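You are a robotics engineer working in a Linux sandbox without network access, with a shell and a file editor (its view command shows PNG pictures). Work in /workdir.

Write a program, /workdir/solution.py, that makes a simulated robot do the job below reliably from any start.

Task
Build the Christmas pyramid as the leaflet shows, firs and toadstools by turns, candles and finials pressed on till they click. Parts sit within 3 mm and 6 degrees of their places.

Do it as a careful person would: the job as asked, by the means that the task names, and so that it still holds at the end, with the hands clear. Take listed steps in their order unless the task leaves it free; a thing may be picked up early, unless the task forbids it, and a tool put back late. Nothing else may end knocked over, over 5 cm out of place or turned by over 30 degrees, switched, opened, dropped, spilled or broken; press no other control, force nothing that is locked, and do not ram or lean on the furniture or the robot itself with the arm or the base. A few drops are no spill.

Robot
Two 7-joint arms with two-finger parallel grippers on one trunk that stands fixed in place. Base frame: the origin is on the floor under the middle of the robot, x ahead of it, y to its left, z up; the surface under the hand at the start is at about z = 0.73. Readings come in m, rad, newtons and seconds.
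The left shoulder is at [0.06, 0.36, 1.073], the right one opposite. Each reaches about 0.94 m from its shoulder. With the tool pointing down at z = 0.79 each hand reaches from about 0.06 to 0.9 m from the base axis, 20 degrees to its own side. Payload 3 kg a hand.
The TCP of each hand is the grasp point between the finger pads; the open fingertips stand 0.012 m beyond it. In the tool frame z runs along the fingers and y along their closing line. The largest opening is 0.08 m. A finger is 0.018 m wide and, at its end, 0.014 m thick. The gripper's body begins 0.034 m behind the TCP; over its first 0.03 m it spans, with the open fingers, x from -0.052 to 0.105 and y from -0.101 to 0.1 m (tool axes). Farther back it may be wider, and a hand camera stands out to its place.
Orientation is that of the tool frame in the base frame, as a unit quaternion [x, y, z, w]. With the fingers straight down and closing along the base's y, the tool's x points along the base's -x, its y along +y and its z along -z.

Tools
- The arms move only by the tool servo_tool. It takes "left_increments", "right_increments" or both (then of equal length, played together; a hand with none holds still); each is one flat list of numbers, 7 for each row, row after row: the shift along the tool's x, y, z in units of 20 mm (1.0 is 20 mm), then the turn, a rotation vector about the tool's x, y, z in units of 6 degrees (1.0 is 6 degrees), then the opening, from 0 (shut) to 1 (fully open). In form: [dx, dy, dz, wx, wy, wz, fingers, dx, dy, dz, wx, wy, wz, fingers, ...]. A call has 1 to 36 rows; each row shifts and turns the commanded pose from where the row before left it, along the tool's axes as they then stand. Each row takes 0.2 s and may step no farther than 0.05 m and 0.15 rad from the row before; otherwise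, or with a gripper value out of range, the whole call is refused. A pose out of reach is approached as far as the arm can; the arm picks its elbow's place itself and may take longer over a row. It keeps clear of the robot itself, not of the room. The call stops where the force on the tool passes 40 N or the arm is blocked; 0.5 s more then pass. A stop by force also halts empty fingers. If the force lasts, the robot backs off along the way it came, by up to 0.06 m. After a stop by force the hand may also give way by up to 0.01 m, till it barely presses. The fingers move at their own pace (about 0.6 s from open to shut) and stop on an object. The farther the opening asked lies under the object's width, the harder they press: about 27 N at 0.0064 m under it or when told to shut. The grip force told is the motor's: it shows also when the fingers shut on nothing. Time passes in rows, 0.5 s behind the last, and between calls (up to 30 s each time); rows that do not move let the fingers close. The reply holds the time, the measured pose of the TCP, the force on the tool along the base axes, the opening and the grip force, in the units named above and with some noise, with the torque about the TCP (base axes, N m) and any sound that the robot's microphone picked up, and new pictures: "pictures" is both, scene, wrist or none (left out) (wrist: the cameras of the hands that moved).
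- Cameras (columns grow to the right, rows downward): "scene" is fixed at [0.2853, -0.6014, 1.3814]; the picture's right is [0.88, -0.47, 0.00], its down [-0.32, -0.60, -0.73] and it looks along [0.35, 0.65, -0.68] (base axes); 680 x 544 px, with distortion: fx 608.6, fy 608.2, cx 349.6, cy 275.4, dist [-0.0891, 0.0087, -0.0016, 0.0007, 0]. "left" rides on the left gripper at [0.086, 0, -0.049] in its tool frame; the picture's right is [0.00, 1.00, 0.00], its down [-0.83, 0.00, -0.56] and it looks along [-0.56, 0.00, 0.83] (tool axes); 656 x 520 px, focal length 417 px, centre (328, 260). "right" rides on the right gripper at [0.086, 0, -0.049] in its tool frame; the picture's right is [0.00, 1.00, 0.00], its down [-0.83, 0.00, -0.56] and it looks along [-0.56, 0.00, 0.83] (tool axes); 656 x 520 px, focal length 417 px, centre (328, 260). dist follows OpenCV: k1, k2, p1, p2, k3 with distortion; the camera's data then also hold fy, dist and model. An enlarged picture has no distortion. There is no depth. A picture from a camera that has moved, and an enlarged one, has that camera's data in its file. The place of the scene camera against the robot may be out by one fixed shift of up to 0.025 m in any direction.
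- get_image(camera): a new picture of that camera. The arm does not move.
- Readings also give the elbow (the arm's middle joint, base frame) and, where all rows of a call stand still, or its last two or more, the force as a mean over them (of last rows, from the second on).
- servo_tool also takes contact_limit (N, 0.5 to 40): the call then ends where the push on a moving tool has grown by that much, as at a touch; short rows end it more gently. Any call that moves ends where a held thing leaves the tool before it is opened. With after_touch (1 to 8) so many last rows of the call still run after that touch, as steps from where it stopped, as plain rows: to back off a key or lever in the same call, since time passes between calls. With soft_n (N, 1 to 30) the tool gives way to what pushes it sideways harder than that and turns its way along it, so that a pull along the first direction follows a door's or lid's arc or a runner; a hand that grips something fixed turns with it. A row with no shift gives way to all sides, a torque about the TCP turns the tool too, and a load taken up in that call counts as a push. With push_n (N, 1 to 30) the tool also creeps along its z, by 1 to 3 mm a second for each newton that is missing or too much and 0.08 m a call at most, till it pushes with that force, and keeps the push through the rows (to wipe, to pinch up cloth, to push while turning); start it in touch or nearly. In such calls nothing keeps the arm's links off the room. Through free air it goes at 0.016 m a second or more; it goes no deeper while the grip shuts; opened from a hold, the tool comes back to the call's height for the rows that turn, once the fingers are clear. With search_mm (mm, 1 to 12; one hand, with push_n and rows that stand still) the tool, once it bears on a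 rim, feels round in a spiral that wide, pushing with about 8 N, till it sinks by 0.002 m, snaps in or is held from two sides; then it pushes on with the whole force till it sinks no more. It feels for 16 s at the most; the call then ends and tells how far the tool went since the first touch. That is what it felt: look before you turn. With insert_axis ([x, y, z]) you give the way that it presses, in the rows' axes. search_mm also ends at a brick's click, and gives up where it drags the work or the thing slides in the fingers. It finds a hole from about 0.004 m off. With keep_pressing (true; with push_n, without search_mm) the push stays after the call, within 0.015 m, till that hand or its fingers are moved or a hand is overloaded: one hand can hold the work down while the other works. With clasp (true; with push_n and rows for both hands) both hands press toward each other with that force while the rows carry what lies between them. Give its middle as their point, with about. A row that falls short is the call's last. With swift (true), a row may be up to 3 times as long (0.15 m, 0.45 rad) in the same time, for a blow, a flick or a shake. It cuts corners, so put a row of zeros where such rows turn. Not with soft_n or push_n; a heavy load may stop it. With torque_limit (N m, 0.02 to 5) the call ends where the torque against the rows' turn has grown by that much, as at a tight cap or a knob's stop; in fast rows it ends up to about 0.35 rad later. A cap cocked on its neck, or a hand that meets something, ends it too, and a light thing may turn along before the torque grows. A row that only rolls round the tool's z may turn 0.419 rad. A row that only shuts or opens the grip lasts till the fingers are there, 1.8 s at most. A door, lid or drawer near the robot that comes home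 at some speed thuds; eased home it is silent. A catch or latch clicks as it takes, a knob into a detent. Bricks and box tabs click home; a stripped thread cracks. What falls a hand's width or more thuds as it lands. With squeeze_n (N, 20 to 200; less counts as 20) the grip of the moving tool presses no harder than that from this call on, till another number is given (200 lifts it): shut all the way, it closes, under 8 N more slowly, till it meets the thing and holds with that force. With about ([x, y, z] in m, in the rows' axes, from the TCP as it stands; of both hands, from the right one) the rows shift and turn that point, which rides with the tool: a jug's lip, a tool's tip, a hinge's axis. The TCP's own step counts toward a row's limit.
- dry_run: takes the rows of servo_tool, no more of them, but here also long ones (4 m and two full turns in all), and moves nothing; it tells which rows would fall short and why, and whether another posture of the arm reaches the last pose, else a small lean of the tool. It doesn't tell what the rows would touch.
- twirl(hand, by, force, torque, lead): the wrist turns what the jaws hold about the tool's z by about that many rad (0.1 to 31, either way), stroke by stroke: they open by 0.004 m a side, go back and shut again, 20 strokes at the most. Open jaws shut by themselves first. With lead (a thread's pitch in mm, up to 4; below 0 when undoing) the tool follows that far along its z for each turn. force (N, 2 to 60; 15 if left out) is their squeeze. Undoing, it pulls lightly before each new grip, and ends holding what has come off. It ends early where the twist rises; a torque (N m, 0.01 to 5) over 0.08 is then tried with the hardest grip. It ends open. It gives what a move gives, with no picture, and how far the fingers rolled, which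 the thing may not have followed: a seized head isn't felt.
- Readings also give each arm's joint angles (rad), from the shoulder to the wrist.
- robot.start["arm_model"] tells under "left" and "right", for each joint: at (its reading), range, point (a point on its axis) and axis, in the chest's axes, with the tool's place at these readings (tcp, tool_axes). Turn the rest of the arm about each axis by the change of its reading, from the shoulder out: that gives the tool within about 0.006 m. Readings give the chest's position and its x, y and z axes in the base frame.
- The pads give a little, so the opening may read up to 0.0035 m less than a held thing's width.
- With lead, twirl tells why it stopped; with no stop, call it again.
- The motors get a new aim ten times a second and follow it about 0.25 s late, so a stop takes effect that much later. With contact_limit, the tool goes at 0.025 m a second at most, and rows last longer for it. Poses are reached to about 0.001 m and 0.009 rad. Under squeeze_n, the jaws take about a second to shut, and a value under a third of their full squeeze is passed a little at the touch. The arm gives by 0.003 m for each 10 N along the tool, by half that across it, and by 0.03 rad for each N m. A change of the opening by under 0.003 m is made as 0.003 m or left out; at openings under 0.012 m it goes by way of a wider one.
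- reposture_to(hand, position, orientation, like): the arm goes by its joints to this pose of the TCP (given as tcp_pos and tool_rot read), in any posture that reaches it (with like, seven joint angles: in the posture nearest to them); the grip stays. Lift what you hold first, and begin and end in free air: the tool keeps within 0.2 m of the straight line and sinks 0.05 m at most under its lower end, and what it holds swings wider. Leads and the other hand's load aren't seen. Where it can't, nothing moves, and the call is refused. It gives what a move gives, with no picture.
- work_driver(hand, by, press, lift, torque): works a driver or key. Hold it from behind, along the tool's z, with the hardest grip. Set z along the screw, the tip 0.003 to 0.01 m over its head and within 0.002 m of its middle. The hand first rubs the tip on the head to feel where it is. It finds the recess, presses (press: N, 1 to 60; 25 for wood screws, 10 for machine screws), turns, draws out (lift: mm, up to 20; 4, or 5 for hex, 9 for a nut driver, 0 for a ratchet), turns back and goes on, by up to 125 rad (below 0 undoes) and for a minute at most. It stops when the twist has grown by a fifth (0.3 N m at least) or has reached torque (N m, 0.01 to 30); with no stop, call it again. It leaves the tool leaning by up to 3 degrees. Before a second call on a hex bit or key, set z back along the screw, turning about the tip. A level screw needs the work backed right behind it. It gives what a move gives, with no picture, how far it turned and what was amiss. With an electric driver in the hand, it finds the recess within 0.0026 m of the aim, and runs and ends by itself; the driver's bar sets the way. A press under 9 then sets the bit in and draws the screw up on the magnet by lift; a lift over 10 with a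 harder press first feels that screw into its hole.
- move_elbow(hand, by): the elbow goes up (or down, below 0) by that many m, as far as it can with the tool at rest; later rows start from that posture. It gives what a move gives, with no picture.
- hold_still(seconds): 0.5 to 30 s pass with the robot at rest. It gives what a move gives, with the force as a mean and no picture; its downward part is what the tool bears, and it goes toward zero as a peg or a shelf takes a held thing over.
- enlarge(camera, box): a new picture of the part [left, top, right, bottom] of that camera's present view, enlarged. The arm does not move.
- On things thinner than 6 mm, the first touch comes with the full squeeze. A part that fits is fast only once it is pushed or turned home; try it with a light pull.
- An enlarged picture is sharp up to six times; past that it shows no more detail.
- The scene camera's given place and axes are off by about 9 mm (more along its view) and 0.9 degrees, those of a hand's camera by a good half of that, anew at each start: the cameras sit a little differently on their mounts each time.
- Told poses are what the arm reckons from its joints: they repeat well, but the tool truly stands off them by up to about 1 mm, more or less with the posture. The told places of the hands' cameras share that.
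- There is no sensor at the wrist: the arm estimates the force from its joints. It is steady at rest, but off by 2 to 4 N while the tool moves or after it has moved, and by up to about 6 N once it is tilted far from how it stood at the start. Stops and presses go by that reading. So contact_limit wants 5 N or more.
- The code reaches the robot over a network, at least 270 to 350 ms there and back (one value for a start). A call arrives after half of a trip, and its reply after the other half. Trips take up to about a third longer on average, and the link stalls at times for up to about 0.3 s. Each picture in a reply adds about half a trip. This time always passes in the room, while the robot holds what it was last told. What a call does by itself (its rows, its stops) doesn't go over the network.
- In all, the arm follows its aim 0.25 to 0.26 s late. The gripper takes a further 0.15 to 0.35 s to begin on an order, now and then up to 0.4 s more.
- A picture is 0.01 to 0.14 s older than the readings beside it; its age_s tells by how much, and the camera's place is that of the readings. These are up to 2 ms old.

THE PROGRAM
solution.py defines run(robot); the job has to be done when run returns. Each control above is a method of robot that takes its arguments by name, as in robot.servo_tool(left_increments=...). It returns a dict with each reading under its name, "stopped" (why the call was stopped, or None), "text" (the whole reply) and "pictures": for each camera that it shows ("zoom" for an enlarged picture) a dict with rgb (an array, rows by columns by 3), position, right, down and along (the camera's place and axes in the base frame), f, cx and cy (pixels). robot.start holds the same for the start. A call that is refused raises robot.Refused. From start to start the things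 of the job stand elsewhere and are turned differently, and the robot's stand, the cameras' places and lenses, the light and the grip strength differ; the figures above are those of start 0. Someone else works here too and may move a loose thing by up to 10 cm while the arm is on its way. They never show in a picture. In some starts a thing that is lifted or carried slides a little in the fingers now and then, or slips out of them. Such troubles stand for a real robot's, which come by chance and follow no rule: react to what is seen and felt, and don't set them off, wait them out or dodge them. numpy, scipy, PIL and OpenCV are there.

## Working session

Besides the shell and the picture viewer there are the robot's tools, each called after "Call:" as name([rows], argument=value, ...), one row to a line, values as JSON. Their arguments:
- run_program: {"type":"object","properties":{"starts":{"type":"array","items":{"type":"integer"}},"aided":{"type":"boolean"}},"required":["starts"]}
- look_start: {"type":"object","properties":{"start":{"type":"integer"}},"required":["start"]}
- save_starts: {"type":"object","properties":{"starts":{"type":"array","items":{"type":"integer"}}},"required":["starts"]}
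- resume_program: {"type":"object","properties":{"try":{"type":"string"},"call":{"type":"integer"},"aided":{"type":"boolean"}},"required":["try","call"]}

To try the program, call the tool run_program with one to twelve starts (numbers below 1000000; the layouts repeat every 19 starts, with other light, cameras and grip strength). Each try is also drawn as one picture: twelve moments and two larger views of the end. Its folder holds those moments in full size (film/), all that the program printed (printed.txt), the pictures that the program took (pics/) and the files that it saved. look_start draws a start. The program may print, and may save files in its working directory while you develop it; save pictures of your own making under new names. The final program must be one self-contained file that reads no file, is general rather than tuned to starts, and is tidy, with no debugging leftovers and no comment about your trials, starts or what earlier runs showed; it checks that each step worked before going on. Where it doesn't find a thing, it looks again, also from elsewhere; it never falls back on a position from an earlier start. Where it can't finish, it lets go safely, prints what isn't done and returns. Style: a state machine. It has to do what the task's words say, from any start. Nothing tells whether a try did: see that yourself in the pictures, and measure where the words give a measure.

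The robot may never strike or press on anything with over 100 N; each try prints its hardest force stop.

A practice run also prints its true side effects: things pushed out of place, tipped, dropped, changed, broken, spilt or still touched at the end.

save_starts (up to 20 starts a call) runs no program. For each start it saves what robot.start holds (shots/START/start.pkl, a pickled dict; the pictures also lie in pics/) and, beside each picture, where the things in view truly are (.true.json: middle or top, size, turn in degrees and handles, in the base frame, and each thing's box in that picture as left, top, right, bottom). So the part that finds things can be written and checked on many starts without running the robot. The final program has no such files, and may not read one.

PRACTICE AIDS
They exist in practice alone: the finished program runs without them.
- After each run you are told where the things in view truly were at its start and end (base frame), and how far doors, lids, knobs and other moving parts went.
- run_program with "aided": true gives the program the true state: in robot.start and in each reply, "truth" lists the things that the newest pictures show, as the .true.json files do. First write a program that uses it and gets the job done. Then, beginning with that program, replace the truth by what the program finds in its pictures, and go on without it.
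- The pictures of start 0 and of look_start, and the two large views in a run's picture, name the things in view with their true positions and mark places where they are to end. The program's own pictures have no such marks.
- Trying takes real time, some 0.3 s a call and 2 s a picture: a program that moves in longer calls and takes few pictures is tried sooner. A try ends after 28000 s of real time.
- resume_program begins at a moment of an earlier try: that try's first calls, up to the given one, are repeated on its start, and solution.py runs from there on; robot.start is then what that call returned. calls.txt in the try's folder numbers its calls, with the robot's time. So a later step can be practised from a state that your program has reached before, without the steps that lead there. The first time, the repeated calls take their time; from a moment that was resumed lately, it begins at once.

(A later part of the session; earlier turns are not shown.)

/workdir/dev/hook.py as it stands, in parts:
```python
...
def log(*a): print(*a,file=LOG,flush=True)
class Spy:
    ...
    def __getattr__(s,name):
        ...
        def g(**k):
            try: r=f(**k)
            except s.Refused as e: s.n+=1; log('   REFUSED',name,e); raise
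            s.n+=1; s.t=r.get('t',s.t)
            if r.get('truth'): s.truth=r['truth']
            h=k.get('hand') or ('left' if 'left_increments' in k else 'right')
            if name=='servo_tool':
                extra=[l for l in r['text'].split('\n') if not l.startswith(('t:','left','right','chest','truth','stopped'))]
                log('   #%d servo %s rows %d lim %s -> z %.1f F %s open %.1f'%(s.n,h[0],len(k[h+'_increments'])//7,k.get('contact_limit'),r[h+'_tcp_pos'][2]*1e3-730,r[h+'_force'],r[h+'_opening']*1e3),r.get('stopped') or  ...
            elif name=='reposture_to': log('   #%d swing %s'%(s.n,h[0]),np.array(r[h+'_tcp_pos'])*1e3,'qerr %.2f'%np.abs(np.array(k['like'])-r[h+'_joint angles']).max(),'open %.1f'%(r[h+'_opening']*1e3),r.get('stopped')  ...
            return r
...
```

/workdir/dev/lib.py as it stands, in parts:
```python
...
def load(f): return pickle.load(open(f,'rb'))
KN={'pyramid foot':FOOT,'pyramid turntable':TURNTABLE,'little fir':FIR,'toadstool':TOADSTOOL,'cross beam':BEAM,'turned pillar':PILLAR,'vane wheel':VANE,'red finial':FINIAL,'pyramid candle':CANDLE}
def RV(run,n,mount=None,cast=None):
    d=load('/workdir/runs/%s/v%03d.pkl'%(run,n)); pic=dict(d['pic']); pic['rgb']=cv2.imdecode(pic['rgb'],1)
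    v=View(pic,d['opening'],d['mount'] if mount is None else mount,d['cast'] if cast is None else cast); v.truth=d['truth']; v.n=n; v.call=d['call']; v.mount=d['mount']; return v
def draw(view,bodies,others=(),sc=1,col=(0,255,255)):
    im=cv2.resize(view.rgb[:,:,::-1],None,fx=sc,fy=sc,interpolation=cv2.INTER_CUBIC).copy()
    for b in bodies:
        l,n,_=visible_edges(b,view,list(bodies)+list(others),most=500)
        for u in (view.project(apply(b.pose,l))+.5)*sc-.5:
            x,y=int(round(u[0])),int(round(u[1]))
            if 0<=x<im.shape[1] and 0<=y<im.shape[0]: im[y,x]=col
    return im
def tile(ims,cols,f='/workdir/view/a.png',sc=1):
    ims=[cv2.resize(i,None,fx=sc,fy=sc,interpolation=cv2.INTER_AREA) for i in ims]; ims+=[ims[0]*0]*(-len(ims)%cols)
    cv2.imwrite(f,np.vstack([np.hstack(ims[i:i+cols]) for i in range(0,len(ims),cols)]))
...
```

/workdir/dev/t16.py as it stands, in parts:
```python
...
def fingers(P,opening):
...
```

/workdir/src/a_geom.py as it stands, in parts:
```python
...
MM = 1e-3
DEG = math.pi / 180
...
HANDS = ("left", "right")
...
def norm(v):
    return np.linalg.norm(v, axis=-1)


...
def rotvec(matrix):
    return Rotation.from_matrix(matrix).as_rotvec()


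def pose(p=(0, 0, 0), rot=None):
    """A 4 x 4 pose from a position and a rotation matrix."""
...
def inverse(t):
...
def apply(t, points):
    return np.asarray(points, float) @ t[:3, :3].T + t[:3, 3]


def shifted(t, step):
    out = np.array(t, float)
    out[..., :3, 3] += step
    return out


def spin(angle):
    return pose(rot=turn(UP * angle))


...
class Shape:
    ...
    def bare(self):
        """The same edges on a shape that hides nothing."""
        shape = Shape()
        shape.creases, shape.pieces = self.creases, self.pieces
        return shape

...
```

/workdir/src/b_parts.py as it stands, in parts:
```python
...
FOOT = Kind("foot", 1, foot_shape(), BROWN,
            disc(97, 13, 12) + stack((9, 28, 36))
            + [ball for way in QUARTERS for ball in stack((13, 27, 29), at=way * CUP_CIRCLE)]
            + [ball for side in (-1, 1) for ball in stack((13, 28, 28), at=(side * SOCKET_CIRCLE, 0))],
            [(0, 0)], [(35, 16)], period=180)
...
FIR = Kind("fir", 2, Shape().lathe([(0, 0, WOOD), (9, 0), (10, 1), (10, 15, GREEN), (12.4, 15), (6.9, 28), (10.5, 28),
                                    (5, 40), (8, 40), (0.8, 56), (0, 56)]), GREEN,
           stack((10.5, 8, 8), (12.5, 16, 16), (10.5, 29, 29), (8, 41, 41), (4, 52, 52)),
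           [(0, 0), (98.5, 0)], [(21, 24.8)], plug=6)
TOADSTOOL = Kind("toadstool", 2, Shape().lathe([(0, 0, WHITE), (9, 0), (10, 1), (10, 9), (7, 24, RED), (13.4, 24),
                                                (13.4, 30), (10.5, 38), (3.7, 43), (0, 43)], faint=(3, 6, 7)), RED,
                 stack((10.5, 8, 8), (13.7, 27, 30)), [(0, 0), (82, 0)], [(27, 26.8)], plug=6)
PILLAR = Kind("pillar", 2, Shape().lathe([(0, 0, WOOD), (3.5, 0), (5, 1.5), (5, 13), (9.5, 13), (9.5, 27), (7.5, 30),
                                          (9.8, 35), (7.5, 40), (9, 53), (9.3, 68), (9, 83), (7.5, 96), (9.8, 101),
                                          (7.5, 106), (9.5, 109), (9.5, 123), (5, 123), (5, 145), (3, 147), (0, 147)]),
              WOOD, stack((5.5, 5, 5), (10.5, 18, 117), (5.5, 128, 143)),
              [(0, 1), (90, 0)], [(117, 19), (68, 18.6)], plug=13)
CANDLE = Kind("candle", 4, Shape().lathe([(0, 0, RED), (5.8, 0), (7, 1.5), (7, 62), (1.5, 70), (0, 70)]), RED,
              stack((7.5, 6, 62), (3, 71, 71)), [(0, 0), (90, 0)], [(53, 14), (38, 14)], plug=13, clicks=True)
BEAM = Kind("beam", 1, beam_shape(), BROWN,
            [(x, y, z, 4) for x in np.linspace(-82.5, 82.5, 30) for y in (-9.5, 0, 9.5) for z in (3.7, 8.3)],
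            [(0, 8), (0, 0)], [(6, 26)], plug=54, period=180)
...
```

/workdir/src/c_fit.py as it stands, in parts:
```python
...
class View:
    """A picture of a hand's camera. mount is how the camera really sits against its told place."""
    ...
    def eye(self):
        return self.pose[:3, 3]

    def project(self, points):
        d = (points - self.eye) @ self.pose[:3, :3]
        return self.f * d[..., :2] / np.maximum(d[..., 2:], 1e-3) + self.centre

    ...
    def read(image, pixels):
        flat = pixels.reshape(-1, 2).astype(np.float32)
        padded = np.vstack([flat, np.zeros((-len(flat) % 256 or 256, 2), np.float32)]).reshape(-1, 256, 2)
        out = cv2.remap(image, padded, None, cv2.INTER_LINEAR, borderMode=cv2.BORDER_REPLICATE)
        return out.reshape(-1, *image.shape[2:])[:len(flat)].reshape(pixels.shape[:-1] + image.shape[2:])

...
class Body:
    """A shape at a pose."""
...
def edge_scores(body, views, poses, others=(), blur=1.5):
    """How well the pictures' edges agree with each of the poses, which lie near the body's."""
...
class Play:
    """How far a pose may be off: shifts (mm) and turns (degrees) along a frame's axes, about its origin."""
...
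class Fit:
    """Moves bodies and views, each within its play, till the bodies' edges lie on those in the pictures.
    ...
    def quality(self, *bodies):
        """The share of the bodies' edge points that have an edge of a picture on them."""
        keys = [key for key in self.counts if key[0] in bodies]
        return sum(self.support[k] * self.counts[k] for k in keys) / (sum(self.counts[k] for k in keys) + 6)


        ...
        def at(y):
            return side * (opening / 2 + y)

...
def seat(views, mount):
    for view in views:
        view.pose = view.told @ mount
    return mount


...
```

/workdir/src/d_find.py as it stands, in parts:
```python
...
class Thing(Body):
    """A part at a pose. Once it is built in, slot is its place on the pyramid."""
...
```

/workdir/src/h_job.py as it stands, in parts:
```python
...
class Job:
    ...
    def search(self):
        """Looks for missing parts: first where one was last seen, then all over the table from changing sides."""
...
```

View /workdir/view/a.png

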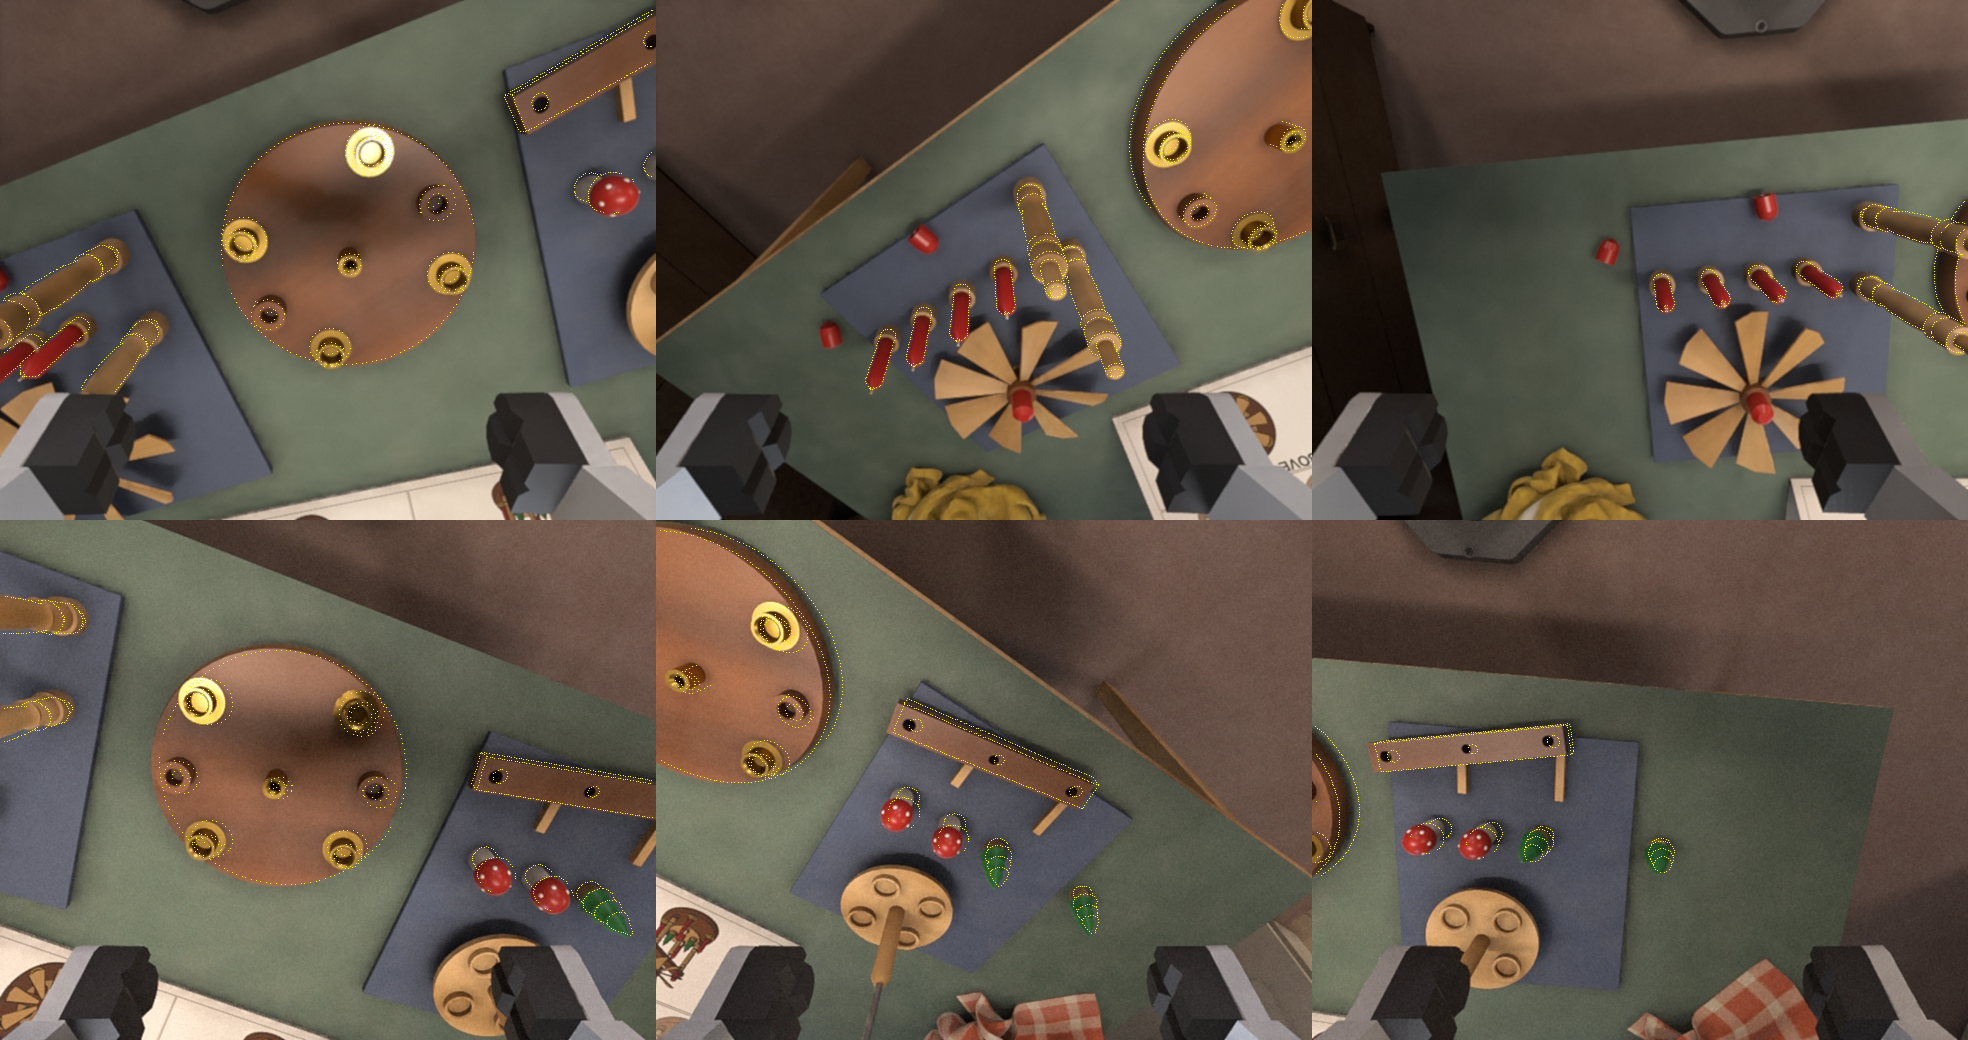

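```bash
cd /workdir && export OMP_NUM_THREADS=1 OPENBLAS_NUM_THREADS=1 && cat > dev/t32.py <<'E'
exec(open('/workdir/dev/lib.py').read())
np.set_printoptions(precision=2)
for n in (0,1,2,3,12):
    s=load('shots/%d/start.pkl'%n)
    for h in HANDS:
        v=View(s['pictures'][h],.08); told=pose(s[h+'_tcp_pos'],Rotation.from_quat(s[h+'_tool_rot']).as_matrix()); d=inverse(told)@v.tool
        print(n,h,d[:3,3]*1e3,rotvec(d[:3,:3])/DEG, (v.tool[:3,3]-told[:3,3])*1e3)
import re
run='010_start0'
L=open('runs/%s/log.txt'%run).read()
for n in range(3,23):
    v=RV(run,n); m=re.search(r'#%d swing (.) \[(.*?)\]'%(v.call-1),L); p=np.array(m.group(2).split(),float)
    print(n,m.group(1),v.tool[:3,3]*1e3-p,(v.tool[:3,3]*1e3-p)@v.tool[:3,:3],'age',load('runs/%s/v%03d.pkl'%(run,n))['pic'].get('age_s'))
E
python3 dev/t32.py
```

```text
0 left [ 0.18 -1.03 -0.24] [-0.05 -0.03  0.05] [-0.18 -1.03  0.24]
0 right [-0.94  0.24  0.23] [-0.09 -0.04  0.03] [ 0.94  0.24 -0.23]
1 left [-0.86  0.81 -0.11] [ 0.08 -0.07  0.07] [0.86 0.81 0.11]
1 right [0.64 0.08 0.  ] [ 0.08 -0.06 -0.02] [-0.64  0.09 -0.  ]
2 left [-0.7  -0.16 -0.1 ] [-0.07  0.    0.01] [ 0.7  -0.16  0.1 ]
2 right [-0.07  0.57  0.12] [-0.09  0.03 -0.09] [ 0.08  0.57 -0.12]
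3 left [ 0.71 -0.59  0.11] [-0.05  0.01  0.09] [-0.71 -0.59 -0.11]
3 right [-0.57 -0.2  -0.15] [-0.07  0.03  0.11] [ 0.57 -0.2   0.15]
12 left [-1.35 -0.36 -0.18] [-0.01  0.06  0.  ] [ 1.35 -0.36  0.19]
12 right [0.15 0.71 0.51] [-0.03  0.06  0.08] [-0.15  0.71 -0.51]
3 r [0.82 0.26 0.13] [-0.76 -0.39 -0.13] age 0.126
4 r [ 0.73  0.34 -0.1 ] [-0.58  0.57 -0.05] age 0.12
5 r [ 0.67 -0.31 -0.19] [-0.74  0.13  0.12] age 0.116
6 r [ 0.41  0.31 -0.06] [-0.37  0.35 -0.07] age 0.099
7 r [ 1.47 -0.42 -0.21] [-1.09 -1.09  0.03] age 0.129
8 l [ 0.03 -0.7   0.08] [-0.51 -0.47 -0.08] age 0.132
9 l [-0.43 -0.89  0.38] [ 0.78 -0.69 -0.19] age 0.112
10 l [-0.13 -1.31  0.09] [ 0.86 -1.   -0.01] age 0.127
11 l [-0.23 -1.38  0.31] [ 0.44 -1.35 -0.17] age 0.12
12 l [-0.04 -0.89  0.51] [-0.31 -0.79 -0.58] age 0.127
13 l [-0.3  -0.94 -0.78] [-0.45 -0.88  0.77] age 0.102
14 l [-0.15 -1.28  0.09] [ 0.58 -1.15  0.06] age 0.107
15 l [-0.17 -0.93  0.31] [ 0.69 -0.66 -0.26] age 0.102
16 l [-0.24 -1.36  0.16] [ 0.4  -1.33 -0.03] age 0.135
17 l [ 0.29 -0.89  0.26] [-0.65 -0.62 -0.38] age 0.128
18 r [ 0.98 -0.54  0.55] [-0.31 -1.08 -0.55] age 0.12
19 r [0.76 0.38 0.09] [-0.54  0.62 -0.24] age 0.13
20 r [ 0.52  0.07 -0.27] [-0.41  0.36  0.23] age 0.1
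21 r [ 0.54 -0.17 -0.32] [-0.63 -0.12  0.12] age 0.1
22 r [0.34 0.45 0.47] [-0.43  0.22 -0.55] age 0.121
```

```bash
cd /workdir && export OMP_NUM_THREADS=1 OPENBLAS_NUM_THREADS=1 && cat > dev/t33.py <<'E'
exec(open('/workdir/dev/lib.py').read())
np.set_printoptions(precision=2)
run='010_start0'
vs=[RV(run,n) for n in range(3,13)]
T={(t['name'],*t['centre']):t for v in vs for t in v.truth if t['name'] in KN}.values()
def body(t):
    k=KN[t['name']]; at=spin(t['yaw']*DEG); at=shifted(at,np.array(t['centre'])-apply(at,k.middle)); at[2,3]=t['foot_top_z'][0]; return Thing(k,at)
B=[body(t) for t in T if t['tilt']<1 and KN[t['name']] in(FOOT,FIR,TOADSTOOL,BEAM,PILLAR,CANDLE)]
ims=[]
for h in (vs[:5],vs[5:]):
    M=h[2].mount; seat(h,M)
    im=draw(h[2],[Body(h[2].fingers.shape.bare(),h[2].tool)],sc=3); ims.append(im[1120:,:])
    for v in h:
        p0=v.pose; f=Fit([(b,v) for b in B],[([v],Play(v.tool,5,0.5))],reach=8*MM); d=v.pose@inverse(p0)
        print(v.n,'shift at tcp',(apply(d,v.tool[:3,3])-v.tool[:3,3])*1e3,'rot',rotvec(d[:3,:3])/DEG,'local',(apply(d,v.tool[:3,3])-v.tool[:3,3])@v.tool[:3,:3]*1e3,rotvec(d[:3,:3])@v.tool[:3,:3]/DEG,'%.2f'%f.quality(*B))
tile(ims,1)
E
python3 dev/t33.py
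```

```text
3 shift at tcp [-1.48 -1.23 -0.23] rot [-0.01  0.09  0.09] local [1.91 0.18 0.23] [-0.06  0.07 -0.09] 0.91
4 shift at tcp [-1.58 -0.03 -0.08] rot [-0.07  0.06  0.09] local [ 1.41 -0.57  0.46] [ 0.1   0.04 -0.07] 0.79
5 shift at tcp [-1.06  0.48  0.1 ] rot [-0.06  0.14  0.07] local [ 1.15 -0.21  0.01] [ 0.13  0.08 -0.06] 0.85
6 shift at tcp [-3.08 -1.63 -0.3 ] rot [ 0.29 -0.36  0.01] local [ 2.65 -1.9   1.27] [-0.3  -0.33 -0.12] 0.86
7 shift at tcp [-2.1  -0.74  0.43] rot [-0.02  0.03  0.02] local [ 2.23  0.4  -0.04] [ 0.01  0.04 -0.02] 0.86
8 shift at tcp [ 2.98  1.36 -2.73] rot [ 0.19 -0.05  0.18] local [-1.15  3.07  2.72] [-0.17  0.1  -0.18] 0.87
9 shift at tcp [3.92 6.22 5.01] rot [-1.08  1.34  0.2 ] local [-4.31  4.54 -6.32] [ 0.59  1.63 -0.04] 0.69
10 shift at tcp [ 0.7   4.28 -2.91] rot [0.04 0.44 0.17] local [-3.27  3.1   2.64] [-0.27  0.34 -0.19] 0.93
11 shift at tcp [ 3.25  4.93 -2.88] rot [-0.09  0.65  0.05] local [-4.42  4.64  1.44] [ 0.05  0.66 -0.04] 0.87
12 shift at tcp [ 3.26  3.48 -3.13] rot [ 0.02  0.18 -0.01] local [-1.61  4.64  2.91] [0.07 0.16 0.02] 0.77
```

View /workdir/view/a.png

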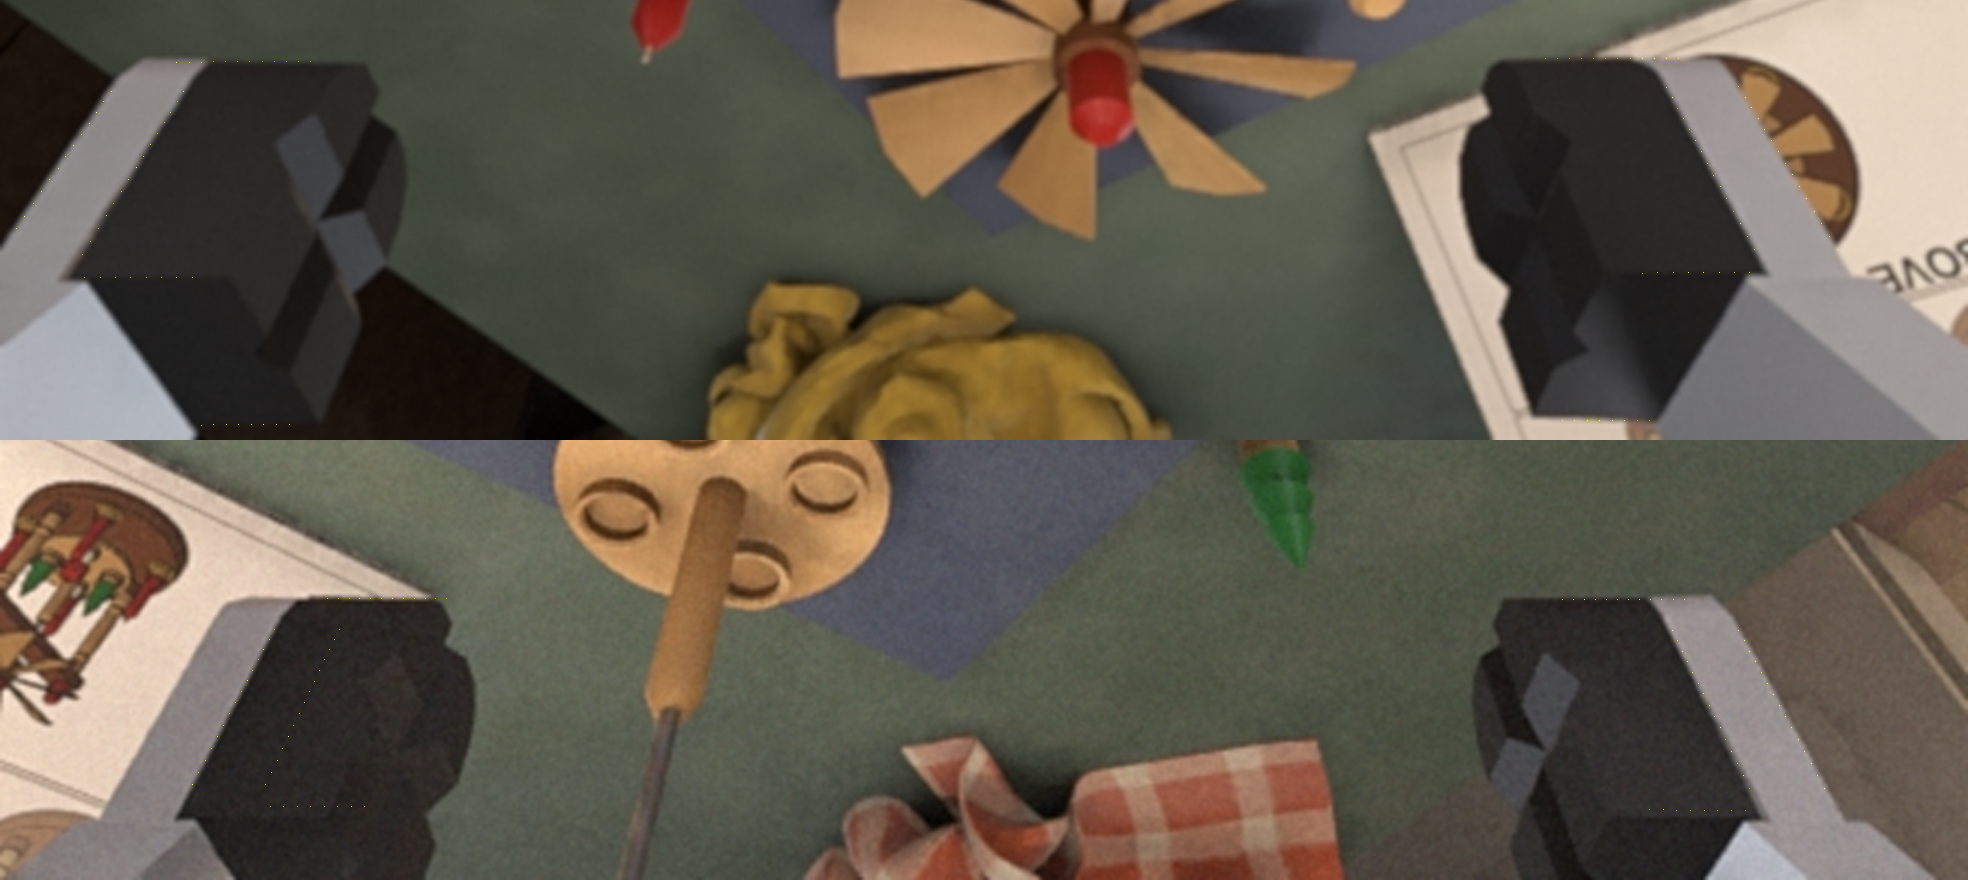

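```bash
cd /workdir && export OMP_NUM_THREADS=1 OPENBLAS_NUM_THREADS=1 && cat > dev/t34.py <<'E'
exec(open('/workdir/dev/lib.py').read())
def cands(views):
    pairs = [(Body(view.fingers.shape.bare(), view.tool), view) for view in views]
    steps = np.mgrid[-12:13:1.5, -12:13:1.5, -22:23:2.5].reshape(3, -1).T * MM
    seat(views, np.eye(4))
    scores = sum(edge_scores(pad, [view], shifted(np.tile(pad.pose, (len(steps), 1, 1)), -steps @ view.told[:3, :3].T), blur=3) for pad, view in pairs)
    out=[]
    for _ in range(8):
        k=np.argmax(scores); s=scores[k]; seat(views,pose(steps[k])); scores[norm(steps-steps[k])<3.5*MM]=-9
        sliding = Play(np.eye(4), 5, 0.3)
        f=Fit(pairs, [(views, sliding)], local=sliding, reach=1.5 * MM)
        out.append((f.quality(*[p for p,_ in pairs]),s/len(views),(inverse(views[0].told) @ views[0].pose)[:3,3]*1e3))
    return out
def show(name,vs):
    t0=time.time(); o=cands(vs); b=max(range(len(o)),key=lambda i:o[i][0]); oth=[x[0] for x in o if norm(x[2]-o[b][2])>2.5]
    print(name,'best#%d q %.2f s %.2f'%(b,o[b][0],o[b][1]),o[b][2],'first q %.2f s %.2f other %.2f'%(o[0][0],o[0][1],max(oth,default=0)),'%.1fs'%(time.time()-t0))
for n in range(19):
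    s=load('shots/%d/start.pkl'%n)
    for h in HANDS: show('%d %s'%(n,h),[View(s['pictures'][h],s[h+'_opening'])])
for run in('010_start0','010_start12'):
    for a in(3,8): show(run,[RV(run,a),RV(run,a+1)])
E
python3 dev/t34.py
```

```text
0 left best#1 q 0.93 s 0.26 [ 1.5 -4.3  2.5] first q 0.72 s 0.29 other 0.74 0.3s
0 right best#0 q 0.92 s 0.33 [2.8 4.4 7.6] first q 0.92 s 0.33 other 0.70 0.2s
1 left best#0 q 0.94 s 0.33 [ 2.  -1.6 -2.6] first q 0.94 s 0.33 other 0.64 0.2s
1 right best#0 q 0.92 s 0.29 [ 3.6 -1.7  4.2] first q 0.92 s 0.29 other 0.76 0.2s
2 left best#2 q 0.93 s 0.22 [ 2.9 -5.3 -3.2] first q 0.75 s 0.28 other 0.75 0.2s
2 right best#1 q 0.92 s 0.25 [-3.1 -1.7  6.4] first q 0.69 s 0.25 other 0.78 0.2s
3 left best#0 q 0.93 s 0.33 [ 7.5  0.9 -2.4] first q 0.93 s 0.33 other 0.64 0.2s
3 right best#0 q 0.95 s 0.34 [-0.5  4.1 -7.1] first q 0.95 s 0.34 other 0.70 0.1s
4 left best#0 q 0.78 s 0.22 [ 2.2 -0.9  4.7] first q 0.78 s 0.22 other 0.75 0.1s
4 right best#0 q 0.92 s 0.27 [-4.1  1.1  9. ] first q 0.92 s 0.27 other 0.80 0.1s
5 left best#0 q 0.93 s 0.25 [-0.6 -1.1  4.2] first q 0.93 s 0.25 other 0.78 0.1s
5 right best#0 q 0.89 s 0.33 [-1.8  0.7  0.1] first q 0.89 s 0.33 other 0.71 0.1s
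6 left best#0 q 0.95 s 0.28 [1.  5.3 3.3] first q 0.95 s 0.28 other 0.72 0.1s
6 right best#0 q 0.95 s 0.31 [2.9 4.9 7.2] first q 0.95 s 0.31 other 0.80 0.1s
7 left best#0 q 0.93 s 0.27 [-1.3  6.6 -3.4] first q 0.93 s 0.27 other 0.70 0.1s
7 right best#0 q 0.94 s 0.33 [ 3.8 -0.9 -4.4] first q 0.94 s 0.33 other 0.66 0.1s
8 left best#0 q 0.93 s 0.32 [ 0.  -0.7 -3.9] first q 0.93 s 0.32 other 0.70 0.1s
8 right best#1 q 0.85 s 0.28 [-0.1  0.5 10.2] first q 0.68 s 0.29 other 0.79 0.1s
9 left best#1 q 0.92 s 0.26 [-0.  -2.1  1.4] first q 0.72 s 0.26 other 0.72 0.1s
9 right best#0 q 0.94 s 0.37 [ 2.1  2.6 -8.1] first q 0.94 s 0.37 other 0.72 0.1s
10 left best#4 q 0.73 s 0.28 [-0.5  4.7  7.4] first q 0.67 s 0.37 other 0.71 0.1s
10 right best#0 q 0.94 s 0.36 [-2.3  1.6 -8.2] first q 0.94 s 0.36 other 0.77 0.1s
11 left best#0 q 0.95 s 0.29 [-0.4  0.7 -3.7] first q 0.95 s 0.29 other 0.70 0.1s
11 right best#0 q 0.92 s 0.26 [-7.6  2.8  8.9] first q 0.92 s 0.26 other 0.87 0.1s
12 left best#0 q 0.94 s 0.39 [ 2.2  1.7 -6.5] first q 0.94 s 0.39 other 0.71 0.1s
12 right best#0 q 0.93 s 0.36 [-1.9 -0.4 -2.3] first q 0.93 s 0.36 other 0.70 0.1s
13 left best#1 q 0.93 s 0.26 [-0.5 -2.1  6.8] first q 0.72 s 0.27 other 0.72 0.1s
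13 right best#1 q 0.89 s 0.25 [ 2.9 -2.8  9.1] first q 0.68 s 0.27 other 0.87 0.1s
14 left best#0 q 0.93 s 0.37 [-2.  -2.6 -4.7] first q 0.93 s 0.37 other 0.73 0.1s
14 right best#0 q 0.93 s 0.33 [-0.1 -2.   3.6] first q 0.93 s 0.33 other 0.76 0.1s
15 left best#5 q 0.93 s 0.22 [-1.1  1.  15.1] first q 0.59 s 0.25 other 0.79 0.1s
15 right best#0 q 0.94 s 0.37 [-3.1 -2.7 -1.8] first q 0.94 s 0.37 other 0.72 0.1s
16 left best#0 q 0.95 s 0.35 [ 0.3  4.1 -4.9] first q 0.95 s 0.35 other 0.70 0.1s
16 right best#0 q 0.92 s 0.28 [-1.6  0.8  5. ] first q 0.92 s 0.28 other 0.72 0.1s
17 left best#0 q 0.93 s 0.29 [ 1.8 -2.6 -7.4] first q 0.93 s 0.29 other 0.65 0.1s
17 right best#0 q 0.93 s 0.38 [-2.8  3.9  1.2] first q 0.93 s 0.38 other 0.67 0.1s
18 left best#0 q 0.94 s 0.38 [ 1.2  0.2 -4.8] first q 0.94 s 0.38 other 0.73 0.1s
18 right best#0 q 0.92 s 0.34 [  2.5   6.4 -11.2] first q 0.92 s 0.34 other 0.71 0.1s
010_start0 best#0 q 0.93 s 0.32 [3.6 4.5 7.6] first q 0.93 s 0.32 other 0.82 0.3s
010_start0 best#2 q 0.96 s 0.26 [ 1.3 -4.   2.4] first q 0.75 s 0.30 other 0.77 0.3s
010_start12 best#0 q 0.94 s 0.36 [-1.3 -0.3 -2.3] first q 0.94 s 0.36 other 0.69 0.3s
010_start12 best#0 q 0.96 s 0.39 [ 2.1  1.8 -6.6] first q 0.96 s 0.39 other 0.78 0.3s
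```

```bash
cd /workdir && export OMP_NUM_THREADS=1 OPENBLAS_NUM_THREADS=1 && cat > dev/t34.py <<'E'
exec(open('/workdir/dev/lib.py').read())
def cands(views):
    pairs = [(Body(view.fingers.shape.bare(), view.tool), view) for view in views]
    steps = np.mgrid[-12:13:1.0, -12:13:1.0, -22:23:2].reshape(3, -1).T * MM
    seat(views, np.eye(4)); scores=0
    for pad,view in pairs:
        moves=-steps @ view.told[:3, :3].T
        scores = scores+edge_scores(pad, [view], shifted(np.tile(pad.pose, (len(steps), 1, 1)), moves), blur=2)
        light=np.log(view.image[...,0]+8)
        for side in(-1,1):
            dark,bright=(view.read(light,view.project(apply(view.tool,np.array([(8.75,side*(view.opening/2/MM+y),z) for y in ys for z in(-4.5,1,7)])*MM)+moves[:,None])) for ys in((4,7.3),(9.8,12.2)))
            scores=scores+0.15*np.clip(bright.min(1)-dark.max(1),0,0.4)/0.4
    out=[]
    for _ in range(8):
        k=np.argmax(scores); s=scores[k]; seat(views,pose(steps[k])); scores[norm(steps-steps[k])<3.5*MM]=-9
        sliding = Play(np.eye(4), 5, 0.3)
        f=Fit(pairs, [(views, sliding)], local=sliding, reach=1.5 * MM)
        out.append((f.quality(*[p for p,_ in pairs]),s/len(views),(inverse(views[0].told) @ views[0].pose)[:3,3]*1e3))
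    return out
def show(name,vs,o):
    for v in vs: v.opening=o
    t0=time.time(); o=cands(vs); b=max(range(len(o)),key=lambda i:o[i][0]); oth=[x for x in o if norm(x[2]-o[b][2])>2.5]
    print(name,'best#%d q %.2f s %.2f'%(b,o[b][0],o[b][1]),o[b][2],'first q %.2f s %.2f d %.1f other %.2f %.2f'%(o[0][0],o[0][1],norm(o[0][2]-o[b][2]),max([x[0] for x in oth],default=0),max([x[1] for x in oth],default=0)),'%.1fs'%(time.time()-t0))
for n in range(19):
    s=load('shots/%d/start.pkl'%n)
    for h in HANDS: show('%d %s'%(n,h),[View(s['pictures'][h],s[h+'_opening'])],s[h+'_opening'])
for run in('010_start0','010_start12'):
    for a in(3,8): show(run,[RV(run,a),RV(run,a+1)],.08)
E
python3 dev/t34.py
```

```text
0 left best#0 q 0.93 s 0.70 [ 1.5 -4.3  2.5] first q 0.93 s 0.70 d 0.0 other 0.74 0.47 0.5s
0 right best#0 q 0.92 s 0.74 [2.8 4.4 7.6] first q 0.92 s 0.74 d 0.0 other 0.79 0.54 0.4s
1 left best#0 q 0.75 s 0.71 [ 1.7 -1.4 -3.2] first q 0.75 s 0.71 d 0.0 other 0.64 0.49 0.4s
1 right best#0 q 0.92 s 0.76 [ 3.6 -1.7  4.2] first q 0.92 s 0.76 d 0.0 other 0.76 0.49 0.4s
2 left best#0 q 0.93 s 0.67 [ 2.9 -5.3 -3.2] first q 0.93 s 0.67 d 0.0 other 0.75 0.49 0.4s
2 right best#0 q 0.92 s 0.68 [-3.1 -1.7  6.4] first q 0.92 s 0.68 d 0.0 other 0.77 0.49 0.4s
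3 left best#0 q 0.94 s 0.73 [ 7.5  0.9 -2.4] first q 0.94 s 0.73 d 0.0 other 0.69 0.48 0.4s
3 right best#0 q 0.95 s 0.70 [-0.5  4.1 -7.1] first q 0.95 s 0.70 d 0.0 other 0.70 0.52 0.4s
4 left best#0 q 0.92 s 0.65 [ 1.9 -1.   4.5] first q 0.92 s 0.65 d 0.0 other 0.76 0.43 0.4s
4 right best#0 q 0.84 s 0.67 [-4.2  1.4  8.4] first q 0.84 s 0.67 d 0.0 other 0.76 0.47 0.4s
5 left best#0 q 0.93 s 0.64 [-0.6 -1.1  4.2] first q 0.93 s 0.64 d 0.0 other 0.77 0.51 0.4s
5 right best#0 q 0.89 s 0.75 [-1.8  0.7  0.1] first q 0.89 s 0.75 d 0.0 other 0.71 0.52 0.5s
6 left best#0 q 0.95 s 0.70 [1.  5.3 3.3] first q 0.95 s 0.70 d 0.0 other 0.70 0.48 0.3s
6 right best#0 q 0.95 s 0.68 [2.9 4.9 7.2] first q 0.95 s 0.68 d 0.0 other 0.72 0.53 0.3s
7 left best#0 q 0.93 s 0.70 [-1.3  6.6 -3.4] first q 0.93 s 0.70 d 0.0 other 0.69 0.47 0.3s
7 right best#0 q 0.94 s 0.83 [ 3.8 -0.9 -4.4] first q 0.94 s 0.83 d 0.0 other 0.66 0.58 0.3s
8 left best#0 q 0.93 s 0.81 [ 0.  -0.7 -3.9] first q 0.93 s 0.81 d 0.0 other 0.70 0.61 0.3s
8 right best#0 q 0.87 s 0.74 [-0.6  0.9 10.1] first q 0.87 s 0.74 d 0.0 other 0.82 0.48 0.3s
9 left best#0 q 0.92 s 0.68 [-0.  -2.1  1.4] first q 0.92 s 0.68 d 0.0 other 0.72 0.47 0.4s
9 right best#0 q 0.94 s 0.74 [ 2.1  2.5 -8.1] first q 0.94 s 0.74 d 0.0 other 0.73 0.54 0.3s
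10 left best#0 q 0.93 s 0.79 [1.  1.5 4.3] first q 0.93 s 0.79 d 0.0 other 0.74 0.57 0.3s
10 right best#0 q 0.94 s 0.71 [-2.3  1.6 -8.1] first q 0.94 s 0.71 d 0.0 other 0.75 0.52 0.3s
11 left best#0 q 0.95 s 0.72 [-0.4  0.7 -3.7] first q 0.95 s 0.72 d 0.0 other 0.73 0.53 0.3s
11 right best#0 q 0.92 s 0.67 [-7.6  2.8  8.9] first q 0.92 s 0.67 d 0.0 other 0.87 0.49 0.3s
12 left best#0 q 0.94 s 0.73 [ 2.2  1.7 -6.5] first q 0.94 s 0.73 d 0.0 other 0.71 0.53 0.3s
12 right best#0 q 0.93 s 0.80 [-1.9 -0.4 -2.3] first q 0.93 s 0.80 d 0.0 other 0.66 0.54 0.3s
13 left best#0 q 0.93 s 0.66 [-0.5 -2.1  6.8] first q 0.93 s 0.66 d 0.0 other 0.75 0.47 0.3s
13 right best#0 q 0.90 s 0.64 [ 3.1 -2.7  9. ] first q 0.90 s 0.64 d 0.0 other 0.78 0.49 0.3s
14 left best#0 q 0.93 s 0.78 [-2.  -2.6 -4.7] first q 0.93 s 0.78 d 0.0 other 0.72 0.55 0.3s
14 right best#0 q 0.93 s 0.74 [-0.2 -2.   3.6] first q 0.93 s 0.74 d 0.0 other 0.76 0.49 0.3s
15 left best#0 q 0.93 s 0.61 [-1.   1.  15.1] first q 0.93 s 0.61 d 0.0 other 0.75 0.49 0.3s
15 right best#0 q 0.94 s 0.78 [-3.1 -2.7 -1.8] first q 0.94 s 0.78 d 0.0 other 0.77 0.50 0.3s
16 left best#0 q 0.95 s 0.74 [ 0.3  4.1 -4.9] first q 0.95 s 0.74 d 0.0 other 0.70 0.58 0.3s
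16 right best#0 q 0.92 s 0.65 [-1.6  0.8  5. ] first q 0.92 s 0.65 d 0.0 other 0.72 0.45 0.3s
17 left best#0 q 0.92 s 0.73 [ 1.8 -2.6 -7.4] first q 0.92 s 0.73 d 0.0 other 0.65 0.48 0.3s
17 right best#0 q 0.93 s 0.77 [-2.8  3.9  1.2] first q 0.93 s 0.77 d 0.0 other 0.67 0.60 0.3s
18 left best#0 q 0.94 s 0.73 [ 1.2  0.2 -4.8] first q 0.94 s 0.73 d 0.0 other 0.74 0.50 0.3s
18 right best#0 q 0.91 s 0.78 [  2.5   6.4 -11.2] first q 0.91 s 0.78 d 0.0 other 0.73 0.50 0.3s
010_start0 best#0 q 0.93 s 0.71 [3.6 4.5 7.6] first q 0.93 s 0.71 d 0.0 other 0.82 0.55 0.5s
010_start0 best#0 q 0.96 s 0.72 [ 1.3 -4.   2.4] first q 0.96 s 0.72 d 0.0 other 0.77 0.50 0.5s
010_start12 best#0 q 0.94 s 0.80 [-1.3 -0.3 -2.3] first q 0.94 s 0.80 d 0.0 other 0.70 0.55 0.5s
010_start12 best#0 q 0.96 s 0.71 [ 2.1  1.8 -6.6] first q 0.96 s 0.71 d 0.0 other 0.77 0.52 0.5s
```

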